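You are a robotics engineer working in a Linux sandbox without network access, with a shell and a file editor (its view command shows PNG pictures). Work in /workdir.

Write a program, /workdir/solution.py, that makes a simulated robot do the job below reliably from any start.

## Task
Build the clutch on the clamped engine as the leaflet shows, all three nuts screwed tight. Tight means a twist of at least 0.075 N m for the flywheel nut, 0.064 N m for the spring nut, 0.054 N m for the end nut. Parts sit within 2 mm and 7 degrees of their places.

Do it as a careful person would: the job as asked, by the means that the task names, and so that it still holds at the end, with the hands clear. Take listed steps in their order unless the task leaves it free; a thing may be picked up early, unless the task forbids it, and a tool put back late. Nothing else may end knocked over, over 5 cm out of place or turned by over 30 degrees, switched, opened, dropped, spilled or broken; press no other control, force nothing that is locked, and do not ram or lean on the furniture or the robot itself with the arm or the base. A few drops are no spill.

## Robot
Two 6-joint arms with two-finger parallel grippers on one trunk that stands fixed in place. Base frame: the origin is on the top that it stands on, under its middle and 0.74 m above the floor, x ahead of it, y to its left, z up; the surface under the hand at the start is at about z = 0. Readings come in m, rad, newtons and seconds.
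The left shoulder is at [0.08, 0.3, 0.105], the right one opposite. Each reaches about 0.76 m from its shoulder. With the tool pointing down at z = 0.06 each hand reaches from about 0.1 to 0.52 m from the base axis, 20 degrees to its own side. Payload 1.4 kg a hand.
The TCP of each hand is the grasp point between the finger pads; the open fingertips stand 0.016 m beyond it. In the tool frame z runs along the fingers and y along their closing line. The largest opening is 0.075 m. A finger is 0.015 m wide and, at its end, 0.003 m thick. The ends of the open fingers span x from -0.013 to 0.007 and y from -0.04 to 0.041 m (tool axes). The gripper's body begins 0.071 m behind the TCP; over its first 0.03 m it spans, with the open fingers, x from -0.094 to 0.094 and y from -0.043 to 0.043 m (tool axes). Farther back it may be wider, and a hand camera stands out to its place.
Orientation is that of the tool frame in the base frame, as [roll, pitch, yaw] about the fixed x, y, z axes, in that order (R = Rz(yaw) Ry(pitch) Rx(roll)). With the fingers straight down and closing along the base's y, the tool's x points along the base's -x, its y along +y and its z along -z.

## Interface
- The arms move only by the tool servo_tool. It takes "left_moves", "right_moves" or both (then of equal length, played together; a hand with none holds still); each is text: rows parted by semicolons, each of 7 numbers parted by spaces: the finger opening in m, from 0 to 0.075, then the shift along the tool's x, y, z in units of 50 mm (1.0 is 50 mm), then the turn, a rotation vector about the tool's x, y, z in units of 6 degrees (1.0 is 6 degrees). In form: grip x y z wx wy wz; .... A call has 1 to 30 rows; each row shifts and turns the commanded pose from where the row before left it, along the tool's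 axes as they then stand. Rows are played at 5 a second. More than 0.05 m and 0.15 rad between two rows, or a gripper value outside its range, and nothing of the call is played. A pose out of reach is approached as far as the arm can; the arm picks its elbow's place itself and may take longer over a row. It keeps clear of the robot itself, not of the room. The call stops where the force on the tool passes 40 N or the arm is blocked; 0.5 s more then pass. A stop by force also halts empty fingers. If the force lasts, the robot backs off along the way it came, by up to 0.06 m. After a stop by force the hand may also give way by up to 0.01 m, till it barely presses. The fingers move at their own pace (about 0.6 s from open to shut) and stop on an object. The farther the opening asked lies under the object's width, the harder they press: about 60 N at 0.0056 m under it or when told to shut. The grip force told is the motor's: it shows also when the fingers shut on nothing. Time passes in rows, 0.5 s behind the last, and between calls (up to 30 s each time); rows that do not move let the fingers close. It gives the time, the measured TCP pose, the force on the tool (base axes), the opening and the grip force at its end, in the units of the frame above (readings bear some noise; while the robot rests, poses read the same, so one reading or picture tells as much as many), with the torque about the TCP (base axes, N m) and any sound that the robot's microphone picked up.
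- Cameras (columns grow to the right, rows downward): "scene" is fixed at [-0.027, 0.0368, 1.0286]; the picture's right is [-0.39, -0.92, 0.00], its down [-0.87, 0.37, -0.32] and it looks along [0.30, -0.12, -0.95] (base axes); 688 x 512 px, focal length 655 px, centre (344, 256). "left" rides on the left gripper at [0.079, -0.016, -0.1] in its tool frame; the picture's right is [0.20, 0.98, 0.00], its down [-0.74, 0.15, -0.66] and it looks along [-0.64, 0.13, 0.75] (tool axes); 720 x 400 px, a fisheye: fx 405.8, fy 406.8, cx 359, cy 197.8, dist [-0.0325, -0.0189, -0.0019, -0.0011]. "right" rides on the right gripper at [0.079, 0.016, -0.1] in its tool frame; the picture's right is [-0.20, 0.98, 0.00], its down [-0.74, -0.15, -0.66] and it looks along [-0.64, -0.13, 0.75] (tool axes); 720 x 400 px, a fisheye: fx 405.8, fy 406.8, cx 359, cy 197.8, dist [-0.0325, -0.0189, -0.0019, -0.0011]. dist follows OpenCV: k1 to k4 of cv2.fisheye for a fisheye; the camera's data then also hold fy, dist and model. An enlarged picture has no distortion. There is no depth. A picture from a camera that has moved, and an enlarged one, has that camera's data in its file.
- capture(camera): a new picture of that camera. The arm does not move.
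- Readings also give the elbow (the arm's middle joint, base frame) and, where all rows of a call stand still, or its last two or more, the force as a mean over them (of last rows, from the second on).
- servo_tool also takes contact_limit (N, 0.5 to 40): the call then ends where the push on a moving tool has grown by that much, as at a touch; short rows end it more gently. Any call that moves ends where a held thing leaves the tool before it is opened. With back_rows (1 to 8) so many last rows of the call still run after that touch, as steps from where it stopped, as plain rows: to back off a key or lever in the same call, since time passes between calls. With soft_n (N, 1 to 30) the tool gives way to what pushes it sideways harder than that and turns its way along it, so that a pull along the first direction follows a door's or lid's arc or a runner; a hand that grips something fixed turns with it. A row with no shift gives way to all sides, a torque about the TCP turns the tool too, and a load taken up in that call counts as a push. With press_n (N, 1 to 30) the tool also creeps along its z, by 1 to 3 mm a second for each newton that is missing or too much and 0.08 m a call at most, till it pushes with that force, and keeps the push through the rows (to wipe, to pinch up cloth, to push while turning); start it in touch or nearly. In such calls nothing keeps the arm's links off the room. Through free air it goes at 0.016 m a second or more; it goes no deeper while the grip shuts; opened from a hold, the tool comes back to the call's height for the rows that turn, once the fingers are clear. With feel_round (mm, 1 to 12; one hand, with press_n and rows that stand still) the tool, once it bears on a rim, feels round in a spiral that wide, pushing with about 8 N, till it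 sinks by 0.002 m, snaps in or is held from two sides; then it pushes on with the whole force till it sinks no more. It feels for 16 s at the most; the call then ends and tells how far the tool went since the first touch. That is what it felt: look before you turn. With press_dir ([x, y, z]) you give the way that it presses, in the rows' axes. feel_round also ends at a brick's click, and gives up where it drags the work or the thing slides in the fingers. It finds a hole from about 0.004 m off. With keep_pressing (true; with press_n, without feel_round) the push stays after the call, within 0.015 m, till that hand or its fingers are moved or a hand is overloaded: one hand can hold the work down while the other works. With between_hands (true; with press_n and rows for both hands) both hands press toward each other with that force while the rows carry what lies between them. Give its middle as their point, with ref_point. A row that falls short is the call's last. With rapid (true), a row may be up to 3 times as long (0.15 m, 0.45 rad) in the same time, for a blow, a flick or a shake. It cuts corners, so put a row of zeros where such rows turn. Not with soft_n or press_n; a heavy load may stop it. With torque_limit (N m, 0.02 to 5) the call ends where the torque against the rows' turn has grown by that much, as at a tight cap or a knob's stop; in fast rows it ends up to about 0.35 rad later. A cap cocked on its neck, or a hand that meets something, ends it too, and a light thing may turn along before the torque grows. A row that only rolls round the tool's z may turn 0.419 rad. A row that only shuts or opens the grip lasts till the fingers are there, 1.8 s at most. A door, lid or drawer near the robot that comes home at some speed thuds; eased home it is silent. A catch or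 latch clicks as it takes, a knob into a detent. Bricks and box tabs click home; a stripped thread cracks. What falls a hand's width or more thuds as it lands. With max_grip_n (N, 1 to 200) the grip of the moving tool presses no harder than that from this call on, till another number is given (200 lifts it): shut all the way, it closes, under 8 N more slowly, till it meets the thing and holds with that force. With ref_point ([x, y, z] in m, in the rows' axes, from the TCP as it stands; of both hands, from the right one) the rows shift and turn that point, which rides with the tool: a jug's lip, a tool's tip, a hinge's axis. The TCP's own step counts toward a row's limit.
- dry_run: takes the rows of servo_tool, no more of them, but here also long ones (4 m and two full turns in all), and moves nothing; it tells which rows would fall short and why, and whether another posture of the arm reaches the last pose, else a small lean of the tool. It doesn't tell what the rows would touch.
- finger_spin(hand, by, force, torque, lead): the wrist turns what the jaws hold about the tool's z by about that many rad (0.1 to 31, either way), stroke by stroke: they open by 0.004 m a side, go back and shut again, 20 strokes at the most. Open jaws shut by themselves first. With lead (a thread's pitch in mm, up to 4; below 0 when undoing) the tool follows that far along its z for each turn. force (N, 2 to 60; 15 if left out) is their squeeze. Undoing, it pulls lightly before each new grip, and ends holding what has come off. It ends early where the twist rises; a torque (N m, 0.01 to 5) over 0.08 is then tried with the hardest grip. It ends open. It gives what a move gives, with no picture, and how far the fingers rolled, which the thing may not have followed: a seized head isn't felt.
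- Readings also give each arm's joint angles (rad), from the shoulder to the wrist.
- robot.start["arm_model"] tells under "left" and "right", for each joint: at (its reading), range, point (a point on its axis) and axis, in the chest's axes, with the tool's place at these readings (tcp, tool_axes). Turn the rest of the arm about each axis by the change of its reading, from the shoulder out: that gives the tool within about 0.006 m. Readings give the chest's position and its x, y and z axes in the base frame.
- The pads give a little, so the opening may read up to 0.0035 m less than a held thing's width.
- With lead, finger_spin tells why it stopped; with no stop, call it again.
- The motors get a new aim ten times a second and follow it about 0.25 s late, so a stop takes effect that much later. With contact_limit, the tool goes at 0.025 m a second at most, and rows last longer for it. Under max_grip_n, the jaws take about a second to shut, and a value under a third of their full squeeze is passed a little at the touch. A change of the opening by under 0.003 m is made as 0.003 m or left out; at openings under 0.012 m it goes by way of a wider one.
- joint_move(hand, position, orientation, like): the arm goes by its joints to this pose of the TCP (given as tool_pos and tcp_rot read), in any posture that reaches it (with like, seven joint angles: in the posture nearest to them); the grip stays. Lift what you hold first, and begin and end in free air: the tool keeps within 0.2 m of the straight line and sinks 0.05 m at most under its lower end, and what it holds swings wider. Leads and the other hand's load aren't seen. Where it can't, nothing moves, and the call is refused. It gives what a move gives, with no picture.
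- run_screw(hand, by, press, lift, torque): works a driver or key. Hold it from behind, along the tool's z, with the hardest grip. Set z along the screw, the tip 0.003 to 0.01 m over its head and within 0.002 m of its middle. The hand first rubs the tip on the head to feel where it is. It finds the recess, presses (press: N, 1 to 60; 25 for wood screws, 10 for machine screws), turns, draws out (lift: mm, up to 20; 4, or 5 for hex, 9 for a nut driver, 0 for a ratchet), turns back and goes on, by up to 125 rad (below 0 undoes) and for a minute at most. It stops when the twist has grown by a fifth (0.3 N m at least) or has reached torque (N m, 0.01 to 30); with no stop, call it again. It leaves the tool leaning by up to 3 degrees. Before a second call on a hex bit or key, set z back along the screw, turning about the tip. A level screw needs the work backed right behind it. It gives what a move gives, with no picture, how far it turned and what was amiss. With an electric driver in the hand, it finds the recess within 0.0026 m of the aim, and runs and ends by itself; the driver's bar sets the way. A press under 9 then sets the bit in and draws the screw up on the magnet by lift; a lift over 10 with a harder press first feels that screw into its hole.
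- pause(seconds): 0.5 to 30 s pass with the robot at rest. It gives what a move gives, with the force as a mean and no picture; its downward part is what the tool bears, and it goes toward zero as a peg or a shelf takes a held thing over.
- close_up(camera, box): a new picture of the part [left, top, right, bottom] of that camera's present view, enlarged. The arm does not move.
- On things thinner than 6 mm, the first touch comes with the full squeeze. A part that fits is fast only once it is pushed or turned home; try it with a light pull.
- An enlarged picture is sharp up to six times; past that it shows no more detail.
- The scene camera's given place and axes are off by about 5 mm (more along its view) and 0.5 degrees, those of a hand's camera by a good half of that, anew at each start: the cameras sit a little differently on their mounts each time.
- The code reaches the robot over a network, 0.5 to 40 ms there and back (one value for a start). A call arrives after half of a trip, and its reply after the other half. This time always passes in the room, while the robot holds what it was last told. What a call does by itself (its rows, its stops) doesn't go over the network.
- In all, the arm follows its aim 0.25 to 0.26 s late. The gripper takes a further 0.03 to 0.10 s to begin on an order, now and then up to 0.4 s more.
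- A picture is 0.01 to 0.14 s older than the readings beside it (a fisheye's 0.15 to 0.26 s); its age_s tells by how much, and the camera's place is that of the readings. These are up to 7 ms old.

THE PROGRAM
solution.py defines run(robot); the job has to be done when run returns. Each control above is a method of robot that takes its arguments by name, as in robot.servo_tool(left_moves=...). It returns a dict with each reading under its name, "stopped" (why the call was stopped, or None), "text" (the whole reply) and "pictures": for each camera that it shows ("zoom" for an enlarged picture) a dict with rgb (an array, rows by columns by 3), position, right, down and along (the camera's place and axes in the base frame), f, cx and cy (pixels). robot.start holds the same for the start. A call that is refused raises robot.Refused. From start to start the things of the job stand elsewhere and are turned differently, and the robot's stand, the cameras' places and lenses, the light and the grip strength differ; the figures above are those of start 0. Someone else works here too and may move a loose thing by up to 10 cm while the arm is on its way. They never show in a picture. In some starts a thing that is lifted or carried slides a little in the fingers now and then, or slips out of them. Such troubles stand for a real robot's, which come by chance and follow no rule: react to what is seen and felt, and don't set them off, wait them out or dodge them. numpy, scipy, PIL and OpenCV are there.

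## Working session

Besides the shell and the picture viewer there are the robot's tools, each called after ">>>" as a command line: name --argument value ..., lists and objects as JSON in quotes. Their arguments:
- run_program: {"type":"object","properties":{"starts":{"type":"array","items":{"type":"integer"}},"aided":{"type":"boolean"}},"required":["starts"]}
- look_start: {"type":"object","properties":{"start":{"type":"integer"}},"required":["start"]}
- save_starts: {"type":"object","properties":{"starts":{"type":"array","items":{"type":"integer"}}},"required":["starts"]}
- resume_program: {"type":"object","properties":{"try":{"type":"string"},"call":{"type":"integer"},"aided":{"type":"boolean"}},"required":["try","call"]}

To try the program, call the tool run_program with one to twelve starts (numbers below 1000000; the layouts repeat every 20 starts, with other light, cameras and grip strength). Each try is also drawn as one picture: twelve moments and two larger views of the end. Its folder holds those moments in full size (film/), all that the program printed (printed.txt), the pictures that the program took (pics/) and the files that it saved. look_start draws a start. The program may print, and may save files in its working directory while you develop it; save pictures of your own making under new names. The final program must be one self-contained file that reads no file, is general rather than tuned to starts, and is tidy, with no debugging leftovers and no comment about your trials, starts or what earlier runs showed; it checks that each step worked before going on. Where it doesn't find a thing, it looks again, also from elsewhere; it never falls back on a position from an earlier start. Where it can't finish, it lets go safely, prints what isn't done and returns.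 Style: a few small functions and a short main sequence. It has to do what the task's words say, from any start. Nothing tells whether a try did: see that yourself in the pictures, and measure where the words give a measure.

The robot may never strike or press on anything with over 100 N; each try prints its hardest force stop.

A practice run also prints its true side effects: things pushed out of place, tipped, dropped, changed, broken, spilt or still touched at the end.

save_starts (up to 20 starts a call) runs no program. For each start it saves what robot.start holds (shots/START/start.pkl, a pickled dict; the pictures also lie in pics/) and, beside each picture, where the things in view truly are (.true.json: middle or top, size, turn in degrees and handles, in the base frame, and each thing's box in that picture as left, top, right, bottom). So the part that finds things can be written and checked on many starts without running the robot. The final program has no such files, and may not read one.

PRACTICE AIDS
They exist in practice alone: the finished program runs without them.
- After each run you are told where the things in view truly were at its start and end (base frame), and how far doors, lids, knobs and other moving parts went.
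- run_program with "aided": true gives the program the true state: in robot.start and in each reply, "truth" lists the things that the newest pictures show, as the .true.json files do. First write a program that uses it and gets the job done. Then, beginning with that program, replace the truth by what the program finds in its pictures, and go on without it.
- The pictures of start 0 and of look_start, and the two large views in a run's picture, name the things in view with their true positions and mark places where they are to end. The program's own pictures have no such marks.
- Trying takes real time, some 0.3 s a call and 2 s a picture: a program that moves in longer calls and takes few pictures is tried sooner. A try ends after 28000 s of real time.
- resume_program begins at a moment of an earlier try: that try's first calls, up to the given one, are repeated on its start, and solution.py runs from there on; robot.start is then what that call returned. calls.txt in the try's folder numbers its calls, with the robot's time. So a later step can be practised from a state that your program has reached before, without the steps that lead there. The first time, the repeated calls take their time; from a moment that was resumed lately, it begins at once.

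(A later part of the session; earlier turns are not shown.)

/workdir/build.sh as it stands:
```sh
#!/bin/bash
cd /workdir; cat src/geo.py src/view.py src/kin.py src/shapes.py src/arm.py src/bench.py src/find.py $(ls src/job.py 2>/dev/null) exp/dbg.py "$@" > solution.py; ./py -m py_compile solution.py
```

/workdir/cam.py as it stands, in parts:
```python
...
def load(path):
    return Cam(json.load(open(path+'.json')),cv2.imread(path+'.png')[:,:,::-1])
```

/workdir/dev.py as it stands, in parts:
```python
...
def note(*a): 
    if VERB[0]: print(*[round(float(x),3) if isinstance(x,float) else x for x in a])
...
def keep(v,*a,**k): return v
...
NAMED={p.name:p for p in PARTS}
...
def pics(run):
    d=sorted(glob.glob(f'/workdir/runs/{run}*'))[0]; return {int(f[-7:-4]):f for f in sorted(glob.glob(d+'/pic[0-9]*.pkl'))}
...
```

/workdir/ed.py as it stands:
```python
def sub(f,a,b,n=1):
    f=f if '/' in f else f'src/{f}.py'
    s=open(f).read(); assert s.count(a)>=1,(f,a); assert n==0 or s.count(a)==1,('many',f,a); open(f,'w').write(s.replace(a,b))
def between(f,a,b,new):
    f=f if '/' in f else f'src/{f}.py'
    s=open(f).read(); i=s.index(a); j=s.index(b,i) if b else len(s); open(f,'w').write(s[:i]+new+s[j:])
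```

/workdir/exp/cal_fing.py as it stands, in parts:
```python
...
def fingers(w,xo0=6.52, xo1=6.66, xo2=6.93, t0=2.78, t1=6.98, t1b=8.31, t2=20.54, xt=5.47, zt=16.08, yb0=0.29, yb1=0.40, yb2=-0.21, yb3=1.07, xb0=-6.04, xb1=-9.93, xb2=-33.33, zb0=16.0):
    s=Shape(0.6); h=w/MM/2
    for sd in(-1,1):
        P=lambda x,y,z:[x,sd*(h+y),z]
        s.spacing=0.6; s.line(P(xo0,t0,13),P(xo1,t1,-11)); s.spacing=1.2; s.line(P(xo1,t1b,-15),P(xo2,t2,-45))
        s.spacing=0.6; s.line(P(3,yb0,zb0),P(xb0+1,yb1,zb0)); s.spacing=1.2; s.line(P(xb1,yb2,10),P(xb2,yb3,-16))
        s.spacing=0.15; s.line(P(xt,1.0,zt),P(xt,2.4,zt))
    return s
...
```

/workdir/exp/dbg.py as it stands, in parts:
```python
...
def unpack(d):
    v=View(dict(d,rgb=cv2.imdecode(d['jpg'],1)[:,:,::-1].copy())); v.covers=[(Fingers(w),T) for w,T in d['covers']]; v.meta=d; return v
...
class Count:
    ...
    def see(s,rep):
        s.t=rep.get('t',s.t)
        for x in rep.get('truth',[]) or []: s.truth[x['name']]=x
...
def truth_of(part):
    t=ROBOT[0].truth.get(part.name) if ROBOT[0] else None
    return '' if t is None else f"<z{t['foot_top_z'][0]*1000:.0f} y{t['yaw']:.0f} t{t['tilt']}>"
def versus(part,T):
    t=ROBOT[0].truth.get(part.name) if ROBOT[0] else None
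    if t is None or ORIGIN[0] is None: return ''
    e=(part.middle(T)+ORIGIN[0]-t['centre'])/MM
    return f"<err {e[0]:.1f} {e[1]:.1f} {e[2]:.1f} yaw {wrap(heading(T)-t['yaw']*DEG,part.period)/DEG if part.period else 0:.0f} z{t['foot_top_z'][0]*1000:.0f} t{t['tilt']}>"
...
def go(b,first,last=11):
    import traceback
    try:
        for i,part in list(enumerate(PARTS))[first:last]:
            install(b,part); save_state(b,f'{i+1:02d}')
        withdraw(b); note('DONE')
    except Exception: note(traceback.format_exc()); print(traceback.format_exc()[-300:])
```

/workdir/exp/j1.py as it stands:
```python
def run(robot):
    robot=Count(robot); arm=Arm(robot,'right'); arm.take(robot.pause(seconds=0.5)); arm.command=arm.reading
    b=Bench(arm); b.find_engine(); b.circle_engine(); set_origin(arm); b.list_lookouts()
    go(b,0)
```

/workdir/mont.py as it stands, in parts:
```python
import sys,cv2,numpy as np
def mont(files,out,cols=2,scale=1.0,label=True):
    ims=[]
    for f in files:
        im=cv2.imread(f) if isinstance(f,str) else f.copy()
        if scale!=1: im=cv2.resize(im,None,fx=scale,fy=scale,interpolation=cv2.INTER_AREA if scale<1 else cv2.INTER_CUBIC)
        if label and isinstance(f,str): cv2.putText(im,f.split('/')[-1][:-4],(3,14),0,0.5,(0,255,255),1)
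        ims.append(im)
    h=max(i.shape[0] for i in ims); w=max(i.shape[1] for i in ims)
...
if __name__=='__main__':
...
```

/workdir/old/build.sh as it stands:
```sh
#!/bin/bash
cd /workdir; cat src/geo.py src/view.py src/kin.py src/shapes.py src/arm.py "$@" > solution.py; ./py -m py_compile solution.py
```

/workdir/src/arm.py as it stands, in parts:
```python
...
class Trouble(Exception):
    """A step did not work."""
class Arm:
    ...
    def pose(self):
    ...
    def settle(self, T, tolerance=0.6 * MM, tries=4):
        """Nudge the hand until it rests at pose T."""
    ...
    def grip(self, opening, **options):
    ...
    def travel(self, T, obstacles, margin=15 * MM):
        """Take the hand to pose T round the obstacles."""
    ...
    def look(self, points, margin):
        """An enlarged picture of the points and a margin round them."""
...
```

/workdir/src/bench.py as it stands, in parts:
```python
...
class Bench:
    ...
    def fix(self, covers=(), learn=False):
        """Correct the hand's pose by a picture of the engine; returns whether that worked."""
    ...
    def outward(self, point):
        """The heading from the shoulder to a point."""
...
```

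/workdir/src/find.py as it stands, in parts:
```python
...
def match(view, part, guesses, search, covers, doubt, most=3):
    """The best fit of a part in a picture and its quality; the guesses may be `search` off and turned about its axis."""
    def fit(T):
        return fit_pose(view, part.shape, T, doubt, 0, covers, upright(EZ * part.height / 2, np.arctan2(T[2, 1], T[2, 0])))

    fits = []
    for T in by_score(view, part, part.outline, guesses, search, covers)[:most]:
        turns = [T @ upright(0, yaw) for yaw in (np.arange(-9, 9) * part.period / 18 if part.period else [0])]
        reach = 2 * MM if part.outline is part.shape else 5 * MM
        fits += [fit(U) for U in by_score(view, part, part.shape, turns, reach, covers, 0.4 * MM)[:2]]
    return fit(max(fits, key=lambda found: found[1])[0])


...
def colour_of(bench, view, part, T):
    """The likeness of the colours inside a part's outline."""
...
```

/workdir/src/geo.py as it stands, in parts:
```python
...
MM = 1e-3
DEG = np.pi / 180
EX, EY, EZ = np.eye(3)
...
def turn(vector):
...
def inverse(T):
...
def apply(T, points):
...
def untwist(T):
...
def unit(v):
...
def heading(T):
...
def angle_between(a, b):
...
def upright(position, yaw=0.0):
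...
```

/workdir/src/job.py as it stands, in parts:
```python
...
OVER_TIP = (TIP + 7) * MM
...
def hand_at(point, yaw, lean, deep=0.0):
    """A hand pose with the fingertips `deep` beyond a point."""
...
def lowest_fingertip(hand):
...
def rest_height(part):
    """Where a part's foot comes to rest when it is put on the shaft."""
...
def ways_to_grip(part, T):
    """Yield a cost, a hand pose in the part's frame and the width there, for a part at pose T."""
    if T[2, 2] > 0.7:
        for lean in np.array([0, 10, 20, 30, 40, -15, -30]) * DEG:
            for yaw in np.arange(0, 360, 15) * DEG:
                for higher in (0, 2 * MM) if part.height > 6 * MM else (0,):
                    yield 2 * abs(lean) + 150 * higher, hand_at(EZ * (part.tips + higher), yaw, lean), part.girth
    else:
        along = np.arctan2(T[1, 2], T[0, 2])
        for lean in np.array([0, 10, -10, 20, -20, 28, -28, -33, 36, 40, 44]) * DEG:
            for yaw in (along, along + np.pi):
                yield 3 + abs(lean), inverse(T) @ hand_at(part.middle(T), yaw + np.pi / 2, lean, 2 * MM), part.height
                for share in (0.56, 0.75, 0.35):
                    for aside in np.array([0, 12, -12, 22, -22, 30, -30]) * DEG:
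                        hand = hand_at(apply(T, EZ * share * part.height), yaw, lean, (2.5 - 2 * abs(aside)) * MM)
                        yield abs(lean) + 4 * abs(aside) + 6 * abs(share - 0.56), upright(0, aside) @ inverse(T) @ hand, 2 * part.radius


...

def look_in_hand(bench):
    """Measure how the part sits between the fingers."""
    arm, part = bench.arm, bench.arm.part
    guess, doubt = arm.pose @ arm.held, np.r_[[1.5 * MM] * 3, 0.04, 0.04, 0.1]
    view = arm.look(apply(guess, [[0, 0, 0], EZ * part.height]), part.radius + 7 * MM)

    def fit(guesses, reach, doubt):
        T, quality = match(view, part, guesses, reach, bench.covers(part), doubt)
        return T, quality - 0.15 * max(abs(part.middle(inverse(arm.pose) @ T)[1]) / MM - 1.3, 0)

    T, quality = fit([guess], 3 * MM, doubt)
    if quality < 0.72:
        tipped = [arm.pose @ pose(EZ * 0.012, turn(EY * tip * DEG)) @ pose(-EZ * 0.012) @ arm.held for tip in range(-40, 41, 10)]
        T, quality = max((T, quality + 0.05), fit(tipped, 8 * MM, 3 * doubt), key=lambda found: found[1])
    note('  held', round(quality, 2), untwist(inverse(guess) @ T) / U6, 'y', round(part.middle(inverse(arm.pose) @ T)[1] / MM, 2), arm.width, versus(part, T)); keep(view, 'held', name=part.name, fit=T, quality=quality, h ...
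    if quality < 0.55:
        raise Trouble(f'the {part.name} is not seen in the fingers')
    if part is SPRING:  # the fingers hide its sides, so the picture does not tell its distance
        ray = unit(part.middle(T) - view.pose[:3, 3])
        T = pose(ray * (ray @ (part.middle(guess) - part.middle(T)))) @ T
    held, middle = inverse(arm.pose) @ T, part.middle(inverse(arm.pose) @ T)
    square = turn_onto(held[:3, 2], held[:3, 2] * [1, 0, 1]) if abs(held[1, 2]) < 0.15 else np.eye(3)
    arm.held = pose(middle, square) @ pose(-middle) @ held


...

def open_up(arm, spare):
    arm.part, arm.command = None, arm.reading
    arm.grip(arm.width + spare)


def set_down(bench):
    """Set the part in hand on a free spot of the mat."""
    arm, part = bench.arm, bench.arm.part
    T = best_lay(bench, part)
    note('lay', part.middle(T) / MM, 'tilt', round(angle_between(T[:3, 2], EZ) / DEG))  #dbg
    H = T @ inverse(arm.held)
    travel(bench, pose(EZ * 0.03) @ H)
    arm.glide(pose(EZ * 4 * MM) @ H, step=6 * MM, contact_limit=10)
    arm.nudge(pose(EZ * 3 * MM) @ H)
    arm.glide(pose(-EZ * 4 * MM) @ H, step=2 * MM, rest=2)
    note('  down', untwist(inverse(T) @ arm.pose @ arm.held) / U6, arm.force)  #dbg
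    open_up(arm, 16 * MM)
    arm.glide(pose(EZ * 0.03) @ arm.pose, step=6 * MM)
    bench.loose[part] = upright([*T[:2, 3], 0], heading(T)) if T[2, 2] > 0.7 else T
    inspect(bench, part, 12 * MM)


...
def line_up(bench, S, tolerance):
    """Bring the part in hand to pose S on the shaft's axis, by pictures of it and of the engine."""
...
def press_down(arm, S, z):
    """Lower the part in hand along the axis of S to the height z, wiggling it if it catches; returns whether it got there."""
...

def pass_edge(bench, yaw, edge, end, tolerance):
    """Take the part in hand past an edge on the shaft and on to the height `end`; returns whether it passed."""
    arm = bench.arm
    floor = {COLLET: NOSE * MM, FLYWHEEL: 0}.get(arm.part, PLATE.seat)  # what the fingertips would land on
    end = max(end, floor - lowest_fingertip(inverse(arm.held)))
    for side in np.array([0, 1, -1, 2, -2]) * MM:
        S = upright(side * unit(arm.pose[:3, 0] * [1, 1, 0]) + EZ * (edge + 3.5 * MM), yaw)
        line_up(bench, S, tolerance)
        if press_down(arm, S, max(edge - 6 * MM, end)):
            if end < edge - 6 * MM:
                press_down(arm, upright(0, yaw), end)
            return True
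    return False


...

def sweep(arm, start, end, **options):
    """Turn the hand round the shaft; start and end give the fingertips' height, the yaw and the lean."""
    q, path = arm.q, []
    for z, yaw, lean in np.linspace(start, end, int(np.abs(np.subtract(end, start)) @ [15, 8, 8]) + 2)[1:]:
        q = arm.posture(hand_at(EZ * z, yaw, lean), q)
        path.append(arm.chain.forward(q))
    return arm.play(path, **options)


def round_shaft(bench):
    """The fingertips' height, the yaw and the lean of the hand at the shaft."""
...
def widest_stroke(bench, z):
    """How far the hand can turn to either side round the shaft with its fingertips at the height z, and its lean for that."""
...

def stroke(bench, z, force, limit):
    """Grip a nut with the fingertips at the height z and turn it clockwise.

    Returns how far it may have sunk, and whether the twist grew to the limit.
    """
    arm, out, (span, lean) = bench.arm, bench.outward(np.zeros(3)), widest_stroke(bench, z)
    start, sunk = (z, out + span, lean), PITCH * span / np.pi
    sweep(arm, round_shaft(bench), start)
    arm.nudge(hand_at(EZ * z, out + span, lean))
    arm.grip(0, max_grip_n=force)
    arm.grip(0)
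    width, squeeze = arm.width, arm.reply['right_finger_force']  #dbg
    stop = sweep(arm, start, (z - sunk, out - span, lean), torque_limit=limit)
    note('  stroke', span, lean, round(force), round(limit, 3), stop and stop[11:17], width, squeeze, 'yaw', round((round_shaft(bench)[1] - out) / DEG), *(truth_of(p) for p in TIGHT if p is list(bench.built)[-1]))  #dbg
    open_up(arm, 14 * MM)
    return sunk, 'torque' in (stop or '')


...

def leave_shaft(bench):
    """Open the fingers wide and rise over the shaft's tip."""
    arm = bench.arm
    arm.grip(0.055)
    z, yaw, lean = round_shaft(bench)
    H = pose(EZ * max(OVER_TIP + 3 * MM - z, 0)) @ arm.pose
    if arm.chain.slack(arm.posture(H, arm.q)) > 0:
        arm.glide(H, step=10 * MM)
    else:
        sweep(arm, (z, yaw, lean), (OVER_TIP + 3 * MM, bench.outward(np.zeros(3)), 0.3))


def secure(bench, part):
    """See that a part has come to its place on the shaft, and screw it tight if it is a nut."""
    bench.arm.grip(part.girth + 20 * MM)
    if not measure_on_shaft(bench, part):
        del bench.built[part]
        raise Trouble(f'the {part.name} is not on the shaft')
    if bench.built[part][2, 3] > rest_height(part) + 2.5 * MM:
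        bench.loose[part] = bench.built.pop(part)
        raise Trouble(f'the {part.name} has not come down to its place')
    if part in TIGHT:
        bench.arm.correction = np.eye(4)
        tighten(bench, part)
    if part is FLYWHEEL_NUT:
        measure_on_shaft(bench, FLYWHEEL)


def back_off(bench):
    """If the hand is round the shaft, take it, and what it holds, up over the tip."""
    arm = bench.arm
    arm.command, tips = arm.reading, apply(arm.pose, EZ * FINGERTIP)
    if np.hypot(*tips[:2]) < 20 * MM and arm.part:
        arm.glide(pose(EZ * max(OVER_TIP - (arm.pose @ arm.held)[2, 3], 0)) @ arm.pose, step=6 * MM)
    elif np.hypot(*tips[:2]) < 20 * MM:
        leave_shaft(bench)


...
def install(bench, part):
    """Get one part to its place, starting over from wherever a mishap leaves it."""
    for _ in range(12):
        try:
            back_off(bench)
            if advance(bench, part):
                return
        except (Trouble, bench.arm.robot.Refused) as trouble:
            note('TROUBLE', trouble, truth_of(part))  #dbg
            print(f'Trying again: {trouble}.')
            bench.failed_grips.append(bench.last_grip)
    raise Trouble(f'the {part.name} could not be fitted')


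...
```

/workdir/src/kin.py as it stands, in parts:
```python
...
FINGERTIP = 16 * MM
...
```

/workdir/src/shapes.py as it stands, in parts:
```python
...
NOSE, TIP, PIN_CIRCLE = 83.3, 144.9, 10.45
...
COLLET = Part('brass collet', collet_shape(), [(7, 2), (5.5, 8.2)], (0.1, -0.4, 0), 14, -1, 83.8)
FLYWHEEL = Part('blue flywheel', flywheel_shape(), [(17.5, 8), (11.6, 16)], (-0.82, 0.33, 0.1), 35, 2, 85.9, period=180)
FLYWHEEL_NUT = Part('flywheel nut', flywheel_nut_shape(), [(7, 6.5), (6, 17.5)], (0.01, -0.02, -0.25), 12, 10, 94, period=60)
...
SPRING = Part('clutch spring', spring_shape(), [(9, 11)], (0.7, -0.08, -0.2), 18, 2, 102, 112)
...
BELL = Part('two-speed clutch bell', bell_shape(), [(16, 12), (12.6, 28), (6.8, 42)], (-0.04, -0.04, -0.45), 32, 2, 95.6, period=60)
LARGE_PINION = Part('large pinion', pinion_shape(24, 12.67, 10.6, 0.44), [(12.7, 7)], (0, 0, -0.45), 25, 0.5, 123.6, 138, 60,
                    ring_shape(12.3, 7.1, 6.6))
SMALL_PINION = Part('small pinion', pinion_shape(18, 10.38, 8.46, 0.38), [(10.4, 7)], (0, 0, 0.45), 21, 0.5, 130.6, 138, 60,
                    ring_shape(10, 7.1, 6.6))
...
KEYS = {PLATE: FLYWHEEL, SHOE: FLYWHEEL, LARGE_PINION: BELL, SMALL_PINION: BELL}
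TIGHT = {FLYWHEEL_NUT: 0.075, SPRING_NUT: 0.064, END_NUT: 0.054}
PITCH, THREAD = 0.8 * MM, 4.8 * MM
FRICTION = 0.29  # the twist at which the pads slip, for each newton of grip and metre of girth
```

```bash
cd /workdir; cat lg; cat ed.py; grep -h stroke runs/032_start7/log.txt | cut -c1-120 | awk 'NR%2==0' | head -60; echo; grep -h stroke runs/032_start8/log.txt | cut -c1-120 | tail -25
```

```text
#!/bin/bash
# lg RUN FROM_PATTERN [exclude]
cd /workdir; sed -n "/${2:-.}/,\$p" runs/$1/log.txt | grep -v "   search\|lookout\|${3:-zzzz}" | cut -c1-${W:-170}
def sub(f,a,b,n=1):
    f=f if '/' in f else f'src/{f}.py'
    s=open(f).read(); assert s.count(a)>=1,(f,a); assert n==0 or s.count(a)==1,('many',f,a); open(f,'w').write(s.replace(a,b))
def between(f,a,b,new):
    f=f if '/' in f else f'src/{f}.py'
    s=open(f).read(); i=s.index(a); j=s.index(b,i) if b else len(s); open(f,'w').write(s[:i]+new+s[j:])
[592 1085]   stroke 1.7 0 48 0.112 None 0.011 43.2 yaw -97 <z98 y-122 t0>
[604 1127]   stroke 1.7 0 48 0.112 None 0.011 47.5 yaw -97 <z97 y-146 t0>
[616 1169]   stroke 1.7 0 48 0.112 None 0.011 42.2 yaw -97 <z97 y-172 t0>
[628 1206]   stroke 1.7 0 48 0.112 None 0.011 41.5 yaw -97 <z96 y162 t0>
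[640 1244]   stroke 1.7 0 48 0.112 None 0.011 41.7 yaw -97 <z95 y138 t0>
[652 1278]   stroke 1.7 0 48 0.112 row 7  0.011 43.4 yaw 57 <z94 y-92 t0>
[842 1557]   stroke 1.7 0 25 0.096 None 0.019 22.3 yaw -97 <z118 y113 t0>
[854 1601]   stroke 1.7 0 25 0.096 None 0.019 22.3 yaw -97 <z117 y88 t0>
[866 1628]   stroke 1.7 0 25 0.096 row 16 0.005 24.8 yaw -4 <z117 y48 t0>
[886 1674]   stroke 1.7 0 25 0.096 row 16 0.005 24.6 yaw -4 <z116 y-147 t0>
[906 1713]   stroke 1.7 0 25 0.096 None 0.019 22.3 yaw -97 <z116 y27 t0>
[918 1748]   stroke 1.7 0 25 0.096 row 15 0.005 24.7 yaw -1 <z116 y42 t0>
[938 1791]   stroke 1.7 0 25 0.096 row 7  0.005 24.1 yaw 61 <z116 y-151 t0>
[958 1831]   stroke 1.7 0 25 0.096 None 0.019 22.6 yaw -97 <z115 y-21 t0>
[970 1863]   stroke 1.7 0 25 0.096 row 3  0.005 29.3 yaw 86 <z115 y2 t0>
[990 1911]   stroke 1.7 0 25 0.096 row 17 0.005 24.6 yaw -6 <z115 y154 t0>
[1134 2115]   stroke 1.35 0.2 29 0.081 None 0.014 24.8 yaw -77 <z143 y105 t1>
[1146 2148]   stroke 1.35 0.2 29 0.081 None 0.014 29.1 yaw -77 <z143 y161 t0>
[1158 2182]   stroke 1.35 0.2 29 0.081 None 0.014 29.6 yaw -77 <z142 y-149 t0>
[1170 2217]   stroke 1.35 0.2 29 0.081 None 0.014 25.2 yaw -77 <z141 y-93 t0>
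[1182 2250]   stroke 1.35 0.2 29 0.081 None 0.014 28.5 yaw -77 <z141 y-42 t0>
[1194 2284]   stroke 1.35 0.2 29 0.081 None 0.014 28.9 yaw -77 <z140 y7 t0>
[1206 2318]   stroke 1.35 0.2 29 0.081 None 0.014 29.2 yaw -77 <z139 y65 t0>
[1218 2348]   stroke 1.35 0.2 29 0.081 row 3  0.014 24.5 yaw 68 <z139 y-97 t0>

[185 365]   stroke 1.7 0 48 0.112 None 0.011 45.8 yaw -97 <z98 y-66 t0>
[191 385]   stroke 1.7 0 48 0.112 None 0.011 39.5 yaw -96 <z98 y102 t0>
[197 406]   stroke 1.7 0 48 0.112 None 0.011 40.0 yaw -97 <z97 y-91 t0>
[203 429]   stroke 1.7 0 48 0.112 None 0.011 49.8 yaw -97 <z97 y76 t0>
[209 448]   stroke 1.7 0 48 0.112 None 0.011 39.3 yaw -97 <z97 y-117 t0>
[215 467]   stroke 1.7 0 48 0.112 None 0.011 40.7 yaw -97 <z96 y49 t0>
[221 487]   stroke 1.7 0 48 0.112 None 0.011 48.2 yaw -97 <z96 y-141 t0>
[227 508]   stroke 1.7 0 48 0.112 None 0.011 49.5 yaw -97 <z95 y23 t0>
[233 528]   stroke 1.7 0 48 0.112 None 0.01 46.9 yaw -97 <z95 y-170 t0>
[239 549]   stroke 1.7 0 48 0.112 None 0.011 47.7 yaw -97 <z94 y-2 t0>
[245 564]   stroke 1.7 0 48 0.112 row 7  0.011 46.5 yaw 59 <z94 y-36 t0>
[251 573]   stroke 1.7 0 48 0.112 row 3  0.011 46.1 yaw 89 <z94 y-33 t0>
[430 844]   stroke 1.7 0 25 0.096 None 0.019 26.4 yaw -97 <z118 y110 t0>
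[436 862]   stroke 1.7 0 25 0.096 None 0.019 22.0 yaw -96 <z117 y-83 t0>
[442 882]   stroke 1.7 0 25 0.096 None 0.019 21.2 yaw -97 <z117 y86 t0>
[448 902]   stroke 1.7 0 25 0.096 None 0.019 21.7 yaw -97 <z117 y-109 t0>
[454 925]   stroke 1.7 0 25 0.096 None 0.019 21.4 yaw -97 <z116 y60 t0>
[460 944]   stroke 1.7 0 25 0.096 row 20 0.005 24.1 yaw -28 <z116 y35 t0>
[466 958]   stroke 1.7 0 25 0.096 row 8  0.005 28.4 yaw 53 <z116 y32 t0>
[480 985]   stroke 1.7 0 25 0.096 None 0.019 26.8 yaw -97 <z116 y-164 t0>
[486 1005]   stroke 1.7 0 25 0.096 row 19 0.005 28.1 yaw -28 <z116 y167 t0>
[492 1022]   stroke 1.7 0 25 0.096 row 16 0.005 27.4 yaw 3 <z115 y150 t0>
[506 1048]   stroke 1.7 0 25 0.096 None 0.019 27.5 yaw -97 <z115 y-43 t0>
[512 1068]   stroke 1.7 0 25 0.096 row 15 0.005 28.0 yaw 2 <z115 y-43 t0>
[518 1085]   stroke 1.7 0 25 0.096 row 24 0.005 27.3 yaw -58 <z115 y-94 t0>
```

```bash
cd /workdir; grep -n -A40 "pressure plate grip" runs/032_start11/log.txt | grep -v engine | cut -c1-170 | head -70; cat dev.py | head -60
```

```text
118:[275 576] pressure plate grip 0.91 lean 21 open 0.043 [0.   0.   0.04]
119-[278 583]   inspect 0.89 0.8 [ 0.22 -0.26  0.55  0.25  0.57  0.26] <err 0.0 1.1 -0.9 yaw 0 z17 t0>
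120-[282 587]   inspect 0.87 0.8 [ 0.2   0.02  0.12  0.01 -0.19 -0.11] <err 0.2 1.2 -0.8 yaw 0 z17 t0>
121-[285 592]   at [ 0.44  0.33 -0.3   0.07  0.13  0.03] [-1.2 -1.2 -1.2]
122-[289 597]   held 0.89 [-0.36  0.8   0.41  1.8  -0.04  0.3 ] y 0.25 0.026 <err -0.8 1.0 -0.8 yaw 1 z52 t2>
123-[293 606]   held 0.88 [-0.25  0.08  0.16  1.93  0.01  0.04] y 0.28 0.026 <err -0.7 0.4 0.7 yaw 0 z145 t2>
125-[294 606]   off [ 0.12 -0.51 -2.33 -0.2  -0.13  0.17] <err -0.5 -0.1 0.5 yaw 0 z145 t2>
126-[295 608]   pressed 0 138.9 138.0 [1.4 0.5 1.1] <err -0.5 0.2 0.4 yaw 0 z137 t2>
127-[296 611]   pressed 0 105.5 104.0 [2.2 0.1 1.5] <err -0.1 0.1 0.4 yaw 0 z103 t2>
128-[299 613]   held 0.82 [ 0.51 -0.07 -0.34  2.07 -0.19 -7.46] y 0.17 0.026 <err 0.2 1.1 -0.1 yaw -7 z103 t2>
130-[300 613]   off [-0.62  0.4  -1.45  0.29  0.04 -7.68] <err 0.4 0.6 0.5 yaw -7 z103 t2>
132-[303 617]   off [ 0.84  0.88  0.85 -0.04 -0.2   0.05] <err 0.6 0.2 -0.3 yaw -8 z106 t2>
134-[306 620]   off [ 0.73 -0.85 -0.11 -0.02 -0.16  0.24] <err 0.1 0.2 -0.2 yaw -8 z105 t2>
136-[308 622]   off [-0.18 -0.5   0.06 -0.    0.05 -0.29] <err 0.4 0.6 -0.0 yaw -7 z105 t2>
137-[310 624]   pressed 0 97.2 100.2 [2.6 1.6 3.7] <err -0.8 0.8 -0.4 yaw -7 z98 t10>
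138-[312 631]   pressed 0.5 97.2 99.4 [-1.6 -0.1  0. ] <err -0.1 0.7 -0.2 yaw -7 z96 t14>
140-[316 633]   on shaft pressure plate 0.28 0.59 [ 1.2   1.04 99.94 -0.78 -1.25 36.1 ] z 100.9 <err -1.0 0.0 2.3 yaw -33 z94 t19>
141-[317 633]   on shaft pressure plate 0.31 0.6 [  0.79   0.19 101.56   1.     0.24  80.97] z 101.9 <err -1.0 0.0 3.3 yaw 12 z94 t19>
142-[317 633] TROUBLE the pressure plate is not on the shaft <z94 y69 t19>
143-[321 648] lookout [-0.16  0.01  0.14] 178 unseen 0.747 285
144-[326 653] lookout [-0.09 -0.07  0.17] -121 unseen 0.557 202
145-[331 660] lookout [-0.09  0.17  0.17] -88 unseen 0.427 135
146-[336 666] lookout [-0.09  0.01  0.14] -45 unseen 0.324 92
147-[342 676] lookout [-0.09 -0.15  0.14] 96 unseen 0.245 66
148-[347 680] lookout [-0.09 -0.07  0.14] 149 unseen 0.195 46
149-[352 687] lookout [-0.09  0.01  0.2 ] -105 unseen 0.16 32
150-[357 692] lookout [-0.09  0.09  0.2 ] -155 unseen 0.128 20
151-[362 699] lookout [-0.09 -0.15  0.14] -144 unseen 0.105 14
152-[367 706] lookout [-0.16  0.17  0.17] -78 unseen 0.086 10
153-[370 706] chart [ 0.03 -0.02  0.  ] (np.float64(-0.35899999999999993), np.float64(0.3460000000000007)) [274. -20.   0.   0.   0.   6.] [ -94.54 -192.7     0.      0. 
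154-[370 706]    search yellow clutch shoe 1.0 0.98 [-128.94 -148.69   20.27]
155-[370 706] found yellow clutch shoe standing 0.98 [-128.94 -148.69   20.27] <err 0.1 -1.7 0.3 yaw 0 z17 t0>
156-[370 706]    search end nut 0.93 0.88 [-13.67 250.4   20.57]
157-[370 706] found end nut standing 0.88 [-13.67 250.4   20.57] <err -1.7 3.4 -1.4 yaw 0 z17 t0>
158-[370 706]    search spring nut 1.23 0.67 [ -82.85 -169.03   19.99]
--
238:[370 706] pressure plate grip 3.65 lean 33 open 0.043 [0.   0.   0.04]
239-[374 746]   inspect 0.78 0.0 [  -8.35    0.34    5.09 -126.49 -113.96  -13.78] <err 56.5 181.3 -77.5 yaw 41 z94 t19>
240:[374 746] pressure plate grip 0.72 lean 28 open 0.043 [0.   0.   0.04]
241-[378 758]   inspect 0.19 0.81 [-3.3  -8.36  1.77  0.53 -0.16 31.19] <err 63.9 185.6 -74.3 yaw -46 z94 t19>
242-[378 758] TROUBLE the pressure plate is not where it was <z94 y69 t19>
243-[381 774] lookout [-0.16  0.09  0.14] -173 unseen 0.753 285
244-[386 780] lookout [-0.09 -0.07  0.2 ] -151 unseen 0.566 204
245-[391 786] lookout [-0.09  0.09  0.14] -65 unseen 0.443 148
246-[397 796] lookout [-0.09 -0.15  0.14] 126 unseen 0.34 103
247-[402 803] lookout [-0.09  0.09  0.14] 145 unseen 0.266 78
248-[407 808] lookout [-0.16  0.09  0.2 ] -113 unseen 0.213 59
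249-[412 814] lookout [-0.02 -0.07  0.14] 142 unseen 0.175 44
250-[418 823] lookout [-0.16  0.09  0.14] -23 unseen 0.143 32
251-[423 831] lookout [-0.02  0.09  0.17] -164 unseen 0.115 25
252-[429 841] lookout [-0.02 -0.15  0.14] 64 unseen 0.093 19
253-[432 841] chart [ 0.03 -0.03  0.  ] (np.float64(-0.36099999999999993), np.float64(0.3460000000000007)) [276. -30.   0.   0.   0.   6.] [ -94.88 -194.14    0.      0. 
254-[432 841]    search yellow clutch shoe 1.04 0.95 [-128.46 -148.34   20.4 ]
255-[432 841] found yellow clutch shoe standing 0.95 [-128.46 -148.34   20.4 ] <err 0.5 -1.3 0.4 yaw 0 z17 t0>
256-[432 841]    search end nut 1.07 0.82 [-12.84 247.98  21.27]
257-[432 841] found end nut standing 0.82 [-12.84 247.98  21.27] <err -0.8 1.0 -0.7 yaw 0 z17 t0>
258-[432 841]    search spring nut 1.16 0.69 [ -82.76 -171.68   18.44]
259-[432 841]    search spring nut 1.11 0.84 [ -85.11 -172.02   19.26]
260-[432 841] found spring nut standing 0.84 [ -85.11 -172.02   19.26] <err -1.1 -3.0 -1.7 yaw 0 z17 t0>
261-[432 841]    search clutch spring 1.08 0.88 [129.24  90.86   4.75]
262-[432 841] found clutch spring standing 0.88 [129.24  90.86   4.75] <err -2.8 2.9 -0.3 yaw 0 z0 t0>
263-[432 841]    search two-speed clutch bell 0.75 0.91 [  76.9  -112.19   21.21]
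264-[432 841] found two-speed clutch bell standing 0.91 [  76.9  -112.19   21.21] <err 0.9 -2.2 0.2 yaw -0 z0 t0>
265-[432 841]    search pressure plate 0.66 0.42 [ 48.61 209.55  18.29]
266-[432 841]    search pressure plate 0.64 0.26 [-47.12 183.45  18.14]
267-[432 841]    search pressure plate 0.63 0.44 [ 51.55 216.45  17.99]
268-[432 841]    search pressure plate 0.56 0.44 [ -66.01 -231.52   18.13]
269-[432 841]    search pressure plate 0.55 0.32 [-139.77 -116.24    9.99]
270-[432 841]    search pressure plate 0.54 0.32 [-43.74 180.93  17.67]
271-[432 841]    search pressure plate 0.52 0.24 [-47.53 178.02  17.6 ]
import pickle,glob,json,sys,time,os
for _f in ['src/geo','src/view','src/kin','src/shapes','src/arm','src/bench','src/find','src/job','exp/dbg']:
    if os.path.exists(f'/workdir/{_f}.py'): exec(compile(open(f'/workdir/{_f}.py').read(),f'/workdir/{_f}.py','exec'))
from mont import mont
def note(*a): 
    if VERB[0]: print(*[round(float(x),3) if isinstance(x,float) else x for x in a])
VERB=[True]
def keep(v,*a,**k): return v
def loadpic(path): return unpack(pickle.load(open(path,'rb')))
def overlay(view,items,scale=1,covers=(),im=None):
    if im is None:
        im=(255*(view.rgb[:,:,::-1]/255.)**0.75).astype(np.uint8)
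        if scale!=1: im=cv2.resize(im,None,fx=scale,fy=scale,interpolation=cv2.INTER_CUBIC)
    for k,(shape,T) in enumerate(items):
        P,t,_=visible_edges(view,shape,T,covers)
        for u in view.project(apply(T,P)):
            u=(u+0.5)*scale-0.5
            cv2.circle(im,tuple(int(round(x*16)) for x in u),14,[(0,255,255),(0,0,255),(255,0,255),(0,255,0)][k%4],-1,cv2.LINE_AA,4)
    return im
def start(s): return pickle.load(open(f'/workdir/shots/{s}/start.pkl','rb'))
def truth(s):
    d={}
    for c in ['scene','right','left']:
        for t in json.load(open(f'/workdir/shots/{s%20}/pics/000_{c}.true.json'))['things']: d[t['name']]=t
    return d
_EX={0:.3355,1:.3355,2:.3355,3:.2855,4:.3355,5:.2855,6:.2855,7:.2855,8:.3355,9:.3355,10:.2855,11:.3355,12:.2855,13:.3355,14:.3355,15:.3355,16:.3355,17:.2855,18:.2855,19:.2855}
_EY={0:-.131,1:-.131,2:-.131,3:-.181,4:-.131,5:-.081,6:-.181,7:-.081,8:-.081,9:-.231,10:-.081,11:-.131,12:-.181,13:-.131,14:-.131,15:-.131,16:-.181,17:-.131,18:-.081,19:-.081}
def engine_at(s): return np.array([_EX[s%20]-.0005,_EY[s%20]+.001,0])
NAMED={p.name:p for p in PARTS}
def survey(path):
    path=sorted(glob.glob(f'/workdir/runs/{path}*'))[0]; d=pickle.load(open(path+'/survey.pkl','rb')); s=int(path.split('start')[-1])
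    class R:
        start=d['start']
        def dry_run(**k): return {'text':''}
    A=Arm(R,'right'); A.__dict__.update(d['arm']); b=Bench(A); b.views=[unpack(v) for v in d['views']]
    return b,{p:np.array(d['truth'][p.name]['centre'])-engine_at(s) for p in PARTS if p.name in d['truth']},d['truth']
def pics(run):
    d=sorted(glob.glob(f'/workdir/runs/{run}*'))[0]; return {int(f[-7:-4]):f for f in sorted(glob.glob(d+'/pic[0-9]*.pkl'))}
def show(run,ids,out='v/a.png',size=360,cols=4,fit=True):
    F=pics(run); ims=[]
    for i in ids:
        v=loadpic(F[i]); m=v.meta; items=[]
        if fit and m.get('fit') is not None: items=[(NAMED[m['name']].shape,m['fit'])]
        im=overlay(v,items); im=cv2.resize(im,(size,size*im.shape[0]//im.shape[1]),interpolation=cv2.INTER_AREA)
        cv2.putText(im,f"{i} {m.get('name','')[-12:]} {m.get('what','')} {m.get('quality',0):.2f}",(3,14),0,0.5,(0,255,255),1); ims.append(im)
    mont(ims,out,cols)
def at_calls(pairs,out='v/a.png',size=440,cols=3,fit=True):
    ims=[]
    for run,calls in pairs:
        for i,f in pics(run).items():
            m=pickle.load(open(f,'rb'))
            if m.get('call') in calls:
                v=unpack(m); im=overlay(v,[(NAMED[m['name']].shape,m['fit'])] if fit and m.get('fit') is not None else []); im=cv2.resize(im,(size,size*im.shape[0]//im.shape[1]),interpolation=cv2.INTER_AREA)
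                cv2.putText(im,f"{run[-2:]} c{m['call']} #{i} {m.get('name','')[-12:]} {m.get('what','')} {m.get('quality',0):.2f}",(3,14),0,0.5,(0,255,255),1); ims.append(im)
    mont(ims,out,cols)
```

```bash
cd /workdir; cat exp/k2.py; cut -c1-200 runs/033_start8/log.txt | head -70
```

```text
def run(robot):
    b=load_state(robot,'/workdir/runs/032_start8/state_06.pkl'); A=b.arm; r=A.robot
    A.take(r.pause(seconds=0.5)); A.command=A.reading; A.opening=A.width; b.loose.pop(SPRING_NUT); b.built[SPRING_NUT]=upright(EZ*0.1162,0)
    out=b.outward(np.zeros(3))
    def snap(tag):
        seen,v=b.see_hand(); note(tag,'model',apply(A.pose,EZ*FINGERTIP)/MM,'seen',None if seen is None else apply(seen,EZ*FINGERTIP)/MM,A.width,A.force,truth_of(SPRING_NUT))
        keep(A.look([EZ*0.11,EZ*0.135],0.02),tag)
    for k in range(4):
        z=0.1182; start=(z,out+1.7,0)
        sweep(A,round_shaft(b),start); A.nudge(hand_at(EZ*z,out+1.7,0)); snap('open')
        A.grip(0,max_grip_n=25); snap('g1'); A.grip(0); snap('g2')
        sweep(A,start,(z-0.0004,out-1.7,0),torque_limit=0.096); snap('end'); open_up(A,14*MM)
[388 935]   engine 0.84 [-0.45 -0.16  0.24 -0.1   0.05 -0.16]
[388 935] open model [  0.11   1.55 119.99] seen [ -0.11   1.94 119.76] 0.033 [ 1.1  0.5 -0.1] <z116 y60 t0>
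[391 937]   engine 0.81 [-0.26 -0.41  0.2  -0.14  0.03 -0.16]
[391 937] g1 model [ -0.91   0.72 119.81] seen [ -0.83   1.17 119.61] 0.019 [-0.1  -0.5   0.52] <z116 y60 t0>
[394 939]   engine 0.82 [-0.25 -0.41  0.21 -0.13  0.02 -0.16]
[394 939] g2 model [ -0.91   0.72 119.81] seen [ -0.83   1.16 119.61] 0.019 [-0.43 -0.67  0.12] <z116 y60 t0>
[397 946]   engine 0.91 [ 0.54 -0.44  0.17 -0.28 -0.17 -1.4 ]
[397 946] end model [  1.2   -1.7  118.92] seen [  0.63  -1.47 118.75] 0.019 [2.7 1.  1.9] <z116 y-134 t0>
[402 956]   engine 0.81 [-0.62 -0.44  0.13 -0.19  0.08 -0.17]
[402 956] open model [ -2.5    0.81 116.8 ] seen [ -2.66   1.51 116.68] 0.033 [1.2 1.2 0.4] <z116 y-134 t0>
[405 958]   engine 0.81 [-0.52 -0.39  0.37 -0.15  0.03 -0.11]
[405 958] g1 model [ -1.95   1.76 117.26] seen [ -2.07   2.37 116.9 ] 0.019 [0.94 1.05 0.41] <z116 y-134 t0>
[408 959]   engine 0.79 [-0.53 -0.39  0.37 -0.14  0.03 -0.08]
[408 959] g2 model [ -1.95   1.76 117.26] seen [ -2.07   2.38 116.9 ] 0.019 [1.41 1.47 0.31] <z116 y-134 t0>
[411 969]   engine 0.91 [ 0.51 -0.5   0.35  0.   -0.19 -0.67]
[411 969] end model [  2.13  -3.06 116.61] seen [  1.47  -2.94 116.26] 0.019 [4.1 1.5 1.7] <z115 y33 t0>
[416 979]   engine 0.82 [-0.37 -0.42  0.4  -0.15  0.04 -0.08]
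[416 979] open model [ -2.69   2.53 119.47] seen [ -2.68   3.06 119.08] 0.033 [1.8 1.5 0.8] <z115 y33 t0>
[419 981]   engine 0.78 [-0.06 -0.49  0.39 -0.04  0.03 -0.1 ]
[419 981] g1 model [ -3.01   2.7  119.58] seen [ -2.71   3.08 119.2 ] 0.019 [-0.64 -0.8  -0.61] <z115 y33 t0>
[422 982]   engine 0.77 [-0.07 -0.5   0.39 -0.05  0.04 -0.12]
[422 982] g2 model [ -3.01   2.7  119.58] seen [ -2.71   3.09 119.19] 0.019 [-0.48 -0.64  0.14] <z115 y33 t0>
[425 992]   engine 0.9 [-0.26 -0.33  0.3  -0.08 -0.19 -0.04]
[425 992] end model [  2.09  -3.33 118.69] seen [  2.    -3.77 118.4 ] 0.019 [4.7 0.2 1.6] <z115 y-161 t0>
[430 1002]   engine 0.8 [ 0.53 -0.12  0.2  -0.21  0.04  0.02]
[430 1002] open model [ -2.75   4.6  117.68] seen [ -2.32   4.27 117.47] 0.033 [4.2 3.9 1.8] <z115 y-161 t0>
[433 1004]   engine 0.78 [-0.11 -0.12  0.04 -0.11  0.02 -0.11]
[433 1004] g1 model [ -3.09   3.37 117.51] seen [ -3.1    3.51 117.48] 0.019 [0.71 0.29 0.65] <z115 y-161 t0>
[436 1005]   engine 0.78 [-0.1  -0.12  0.02 -0.1   0.   -0.08]
[436 1005] g2 model [ -3.09   3.37 117.51] seen [ -3.1    3.5  117.49] 0.019 [ 0.   -0.38  0.16] <z115 y-161 t0>
[439 1017]   engine 0.91 [ 0.92 -0.4   0.29 -0.12 -0.16 -1.04]
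[439 1017] end model [  2.96  -4.74 117.02] seen [  2.2   -4.19 116.71] 0.019 [-2.3 -0.2  0.1] <z114 y4 t0>
```

```bash
cd /workdir; cat > /tmp/e.py <<'EOF'
import sys; sys.path.insert(0,'/workdir')
from ed import *
# --- strokes
between('job','def stroke(','def leave_shaft','''def stroke(bench, part, z, force, limit):
    """Grip a nut with the fingertips at the height z and turn it clockwise.

    Returns how far it may have sunk, and whether the twist grew to the limit.
    """
    arm, out, (span, lean) = bench.arm, bench.outward(np.zeros(3)), widest_stroke(bench, z)
    start, sunk = (z, out + span, lean), PITCH * span / np.pi
    sweep(arm, round_shaft(bench), start)
    arm.settle(hand_at(EZ * z, out + span, lean), 1 * MM, 3)
    at = apply(arm.pose, EZ * FINGERTIP) / MM  #dbg
    arm.grip(0, max_grip_n=force)
    arm.grip(0)
    squeeze = arm.reply['right_finger_force']  #dbg
    stop = sweep(arm, start, (z - sunk, out - span, lean), torque_limit=limit)
    held = abs(arm.width - part.girth) < 3.5 * MM
    note('  stroke', span, lean, round(force), round(limit, 3), stop and stop[11:17], arm.width, squeeze, 'yaw', round((round_shaft(bench)[1] - out) / DEG), at, apply(arm.pose, EZ * FINGERTIP) / MM, round(z / MM, 1), truth_of(part))  #dbg
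    open_up(arm, part.girth + 13 * MM)
    return sunk * held, held and 'torque' in (stop or '')


def tighten(bench, part):
    """Screw a nut down, stroke by stroke, until the twist has twice grown well over what is asked."""
    z, limit, stops, idle = bench.built[part][2, 3], 1.5 * TIGHT[part], 0, 0
    while stops < 2 and idle < 10:
        force = 1.5 * limit / (FRICTION * part.girth) * min(1.15 ** idle, 1.6)
        sunk, stopped = stroke(bench, part, z + part.tips + 1 * MM, force, limit)
        z, stops = max(z - sunk, part.seat), (stops + 1) * stopped
        idle += (z == part.seat or not sunk) and not stopped
    face_shaft(bench, z + part.tips + 1 * MM)
    if not measure_on_shaft(bench, part) or bench.built[part][2, 3] > part.seat + 2.2 * MM or stops < 2:
        raise Trouble(f'the {part.name} is not tight yet')


''')
sub('job','''def stroke(bench, part''','''def face_shaft(bench, z, side=0.0):
    """Turn the open hand round the shaft until its camera looks from the shoulder's side, or that far beside it."""
    sweep(bench.arm, round_shaft(bench), (z, bench.outward(np.zeros(3)) + side, max(widest_stroke(bench, z)[1], 0.1)))


def stroke(bench, part''')
sub('job','''def open_up(arm, spare):
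    arm.part, arm.command = None, arm.reading
    arm.grip(arm.width + spare)''','''def open_up(arm, opening):
    arm.part, arm.command = None, arm.reading
    arm.grip(opening)''')
sub('job','open_up(arm, 16 * MM)','open_up(arm, arm.width + 16 * MM)')
# --- yaw of a threaded part
sub('find','''        turns = [T @ upright(0, yaw) for yaw in (np.arange(-9, 9) * part.period / 18 if part.period else [0])]''',
'''        turns = [T @ upright(0, yaw) for yaw in (np.arange(-9, 9) * part.period / 18 if part.period and doubt[5] > 0.05 else [0])]''')
sub('job','''def look_in_hand(bench):
    """Measure how the part sits between the fingers."""
    arm, part = bench.arm, bench.arm.part
    guess, doubt = arm.pose @ arm.held, np.r_[[1.5 * MM] * 3, 0.04, 0.04, 0.1]''','''def look_in_hand(bench, threaded=False):
    """Measure how the part sits between the fingers; once it is threaded, the things under it make its turn hard to see."""
    arm, part = bench.arm, bench.arm.part
    guess, doubt = arm.pose @ arm.held, np.r_[[1.5 * MM] * 3, 0.04, 0.04, 0.015 if threaded else 0.1]''')
sub('job','''    look_in_hand(bench)
    for k in range(4):''','''    look_in_hand(bench, S[2, 3] < TIP * MM)
    for k in range(4):''')
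sub('job','''                    yield 2 * abs(lean) + 150 * higher, hand_at''','''                    across_pins = 0.5 * np.cos(yaw) ** 2 * (KEYS.get(part) is FLYWHEEL)
                    yield 2 * abs(lean) + 150 * higher + across_pins, hand_at''')
# --- edges
between('job','def pass_edge(','def sweep(','''def lowest_reach(bench):
    """How low the foot of the part in hand can go before the fingertips land on what is built."""
    part = bench.arm.part
    tops = [other.seat + top * MM for other in bench.built for radius, top in other.body if radius * MM > part.girth / 2 + 0.5 * MM]
    return max(tops, default=NOSE * MM * (part is COLLET)) - lowest_fingertip(inverse(bench.arm.held))


def still_level(bench):
    """Whether the part in hand has not been tipped in the fingers."""
    before = bench.arm.held
    look_in_hand(bench, True)
    return angle_between(before[:3, 2], bench.arm.held[:3, 2]) < 6 * DEG


def pass_edge(bench, yaw, edge, end, tolerance):
    """Take the part in hand past an edge on the shaft and on to the height `end`; returns whether it passed."""
    arm, keyed = bench.arm, bench.arm.part in KEYS and edge == bench.arm.part.meets
    for side in np.array([0, 1, -1, 2, -2]) * MM:
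        S = upright(side * unit(arm.pose[:3, 0] * [1, 1, 0]) + EZ * (edge + 3.5 * MM), yaw)
        line_up(bench, S, tolerance)
        low = max(end, lowest_reach(bench))
        if press_down(arm, S, max(edge - 6 * MM, low)) and (not keyed or still_level(bench)):
            if low < edge - 6 * MM:
                press_down(arm, upright(0, yaw), low)
            return True
    return False


def put_on_shaft(bench, yaw):
    """Thread the part in hand on the shaft, take it down to its place and let go."""
    arm, part = bench.arm, bench.arm.part
    travel(bench, upright(EZ * OVER_TIP, yaw) @ inverse(arm.held))
    try:
        if part.meets:
            pass_edge(bench, yaw, TIP * MM, part.meets + 3.5 * MM, 1.5 * MM)
            passed = pass_edge(bench, yaw, part.meets, part.seat, 0.5 * MM) or part is SPRING
        else:
            passed = pass_edge(bench, yaw, TIP * MM, rest_height(part), 0.6 * MM)
        if not passed:
            raise Trouble(f'the {part.name} does not go on the shaft')
        open_up(arm, arm.width + 12 * MM)
    finally:
        if arm.part is None:
            bench.built[part] = upright(EZ * rest_height(part), yaw)


def measure_on_shaft(bench, part, slant=0.0):
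    """Find how high a part sits on the shaft and how it is turned, level or at a slant; returns whether it is seen there."""
    arm, T, covers = bench.arm, bench.built[part], bench.covers(part)[1:]
    bench.fix(learn=True)
    tilts = [turn(slant * turn(EZ * side * np.pi / 4)[0]) for side in range(8 if slant else 1)]
    doubt = np.r_[0.7 * MM, 0.7 * MM, 2 * MM, 0.02, 0.02, 0.1] + slant * np.r_[3 * MM, 3 * MM, 0, 0.4, 0.4, 0]
    for top in (T[2, 3] + 10 * MM, TIP * MM + 3 * MM):
        view = arm.look([EZ * part.seat, EZ * (top + part.height)], part.radius + 4 * MM)
        guesses = [pose(EZ * z, R) @ upright(0, heading(T)) for z in np.arange(part.seat, top, 2.5 * MM) for R in tilts]
        U, quality = match(view, part, guesses, 2 * MM, covers, doubt)
        eye, ray = view.pose[:3, 3], part.middle(U) - view.pose[:3, 3]
        middle = eye - ray * (eye[:2] @ ray[:2]) / (ray[:2] @ ray[:2])
        note('  on shaft', part.name, slant, round(quality, 2), round(colour_of(bench, view, part, U), 2), untwist(U) / U6, 'z', round((middle[2] - part.height / 2) / MM, 1), versus(part, upright(EZ * (middle[2] - part.height / 2), heading(U)))); keep(view, 'seat', name=part.name, fit=U, quality=quality)  #dbg
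        if quality > 0.5 and np.hypot(*middle[:2]) < 2.5 * MM + 5 * MM * slant:
            bench.built[part] = U if slant else upright(EZ * (middle[2] - part.height / 2), heading(U))
            return True
    return False


''')
between('job','def secure(','def back_off','''def seen_on_shaft(bench, part):
    """Look for a part on the shaft, if need be from other sides too."""
    for side in (0, 0.7, -0.7):
        if side:
            face_shaft(bench, round_shaft(bench)[0], side)
        if measure_on_shaft(bench, part) or measure_on_shaft(bench, part, 18 * DEG):
            return True
    return False


def secure(bench, part):
    """See that a part has come to its place on the shaft, and screw it tight if it is a nut."""
    bench.arm.grip(part.girth + 20 * MM)
    if not seen_on_shaft(bench, part):
        del bench.built[part]
        raise Trouble(f'the {part.name} is not on the shaft')
    if bench.built[part][2, 3] > rest_height(part) + 2.5 * MM or angle_between(bench.built[part][:3, 2], EZ) > 7 * DEG:
        bench.loose[part] = bench.built.pop(part)
        raise Trouble(f'the {part.name} has not come down to its place')
    if part in TIGHT:
        bench.arm.correction = np.eye(4)
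        tighten(bench, part)
    if part is FLYWHEEL_NUT:
        measure_on_shaft(bench, FLYWHEEL)


''')
sub('job','for _ in range(12):\n        try','for _ in range(20):\n        try')
sub('shapes',"25, 0.5, 123.6","25, 1.5, 123.6")
sub('shapes',"21, 0.5, 130.6","21, 1.5, 130.6")
EOF
./py /tmp/e.py && ./build.sh exp/j1.py && cat > /tmp/t.py <<'EOF'
import sys; sys.path.insert(0,'/workdir')
from dev import *
# offline check of slanted hypotheses on the two failures
for run in ('032_start11','032_start8'):
    for i,f in pics(run).items():
        m=pickle.load(open(f,'rb'))
        if m.get('what')=='seat' and m['truth'] and m['truth']['tilt']>6:
            v=unpack(m); part=NAMED[m['name']]
            slant=18*DEG
            tilts = [turn(slant * turn(EZ * side * np.pi / 4)[0]) for side in range(8)]
            doubt = np.r_[0.7 * MM, 0.7 * MM, 2 * MM, 0.02, 0.02, 0.1] + slant * np.r_[3 * MM, 3 * MM, 0, 0.4, 0.4, 0]
            t=time.time()
            guesses = [pose(EZ * z, R) @ upright(0, heading(m['fit'])) for z in np.arange(part.seat, TIP*MM, 2.5 * MM) for R in tilts]
            U,q=match(v,part,guesses,2*MM,[],doubt)
            print(run,i,m['name'],round(m['quality'],2),'->',round(q,2),part.middle(U)/MM,angle_between(U[:3,2],EZ)/DEG,(np.array(m['truth']['centre'])-m['origin'])/MM,m['truth']['tilt'],round(time.time()-t,1))
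EOF
./py /tmp/t.py
```

```text
032_start11 28 pressure plate 0.28 -> 0.71 [  0.76   0.18 101.  ] 18.688197023377818 [  1.   0. 100.] 19 0.6
032_start11 29 pressure plate 0.31 -> 0.81 [  6.39   3.81 145.3 ] 18.25681765600012 [  1.   0. 100.] 19 0.6
032_start8 71 small pinion 0.33 -> 0.97 [  2.76   2.2  138.61] 21.71726348271848 [  1.   1. 140.] 23 0.3
032_start8 72 small pinion 0.33 -> 0.96 [  2.5    2.02 138.76] 21.709457966408653 [  1.   1. 140.] 23 0.3
```

```bash
cd /workdir; cat > /tmp/e.py <<'EOF'
import sys; sys.path.insert(0,'/workdir')
from ed import *
sub('job','''        if quality > 0.5 and np.hypot(*middle[:2]) < 2.5 * MM + 5 * MM * slant:
            bench.built[part] = U if slant else upright(EZ * (middle[2] - part.height / 2), heading(U))
            return True
''','''        if not slant and quality > 0.5 and np.hypot(*middle[:2]) < 2.5 * MM:
            bench.built[part] = upright(EZ * (middle[2] - part.height / 2), heading(U))
            return True
        if slant and quality > 0.62 and np.hypot(*part.middle(U)[:2]) < 4.5 * MM and colour_of(bench, view, part, U) > 0.15:
            bench.built[part] = U
            return True
''')
EOF
./py /tmp/e.py && ./build.sh exp/j1.py
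```

```text
(no output)
```

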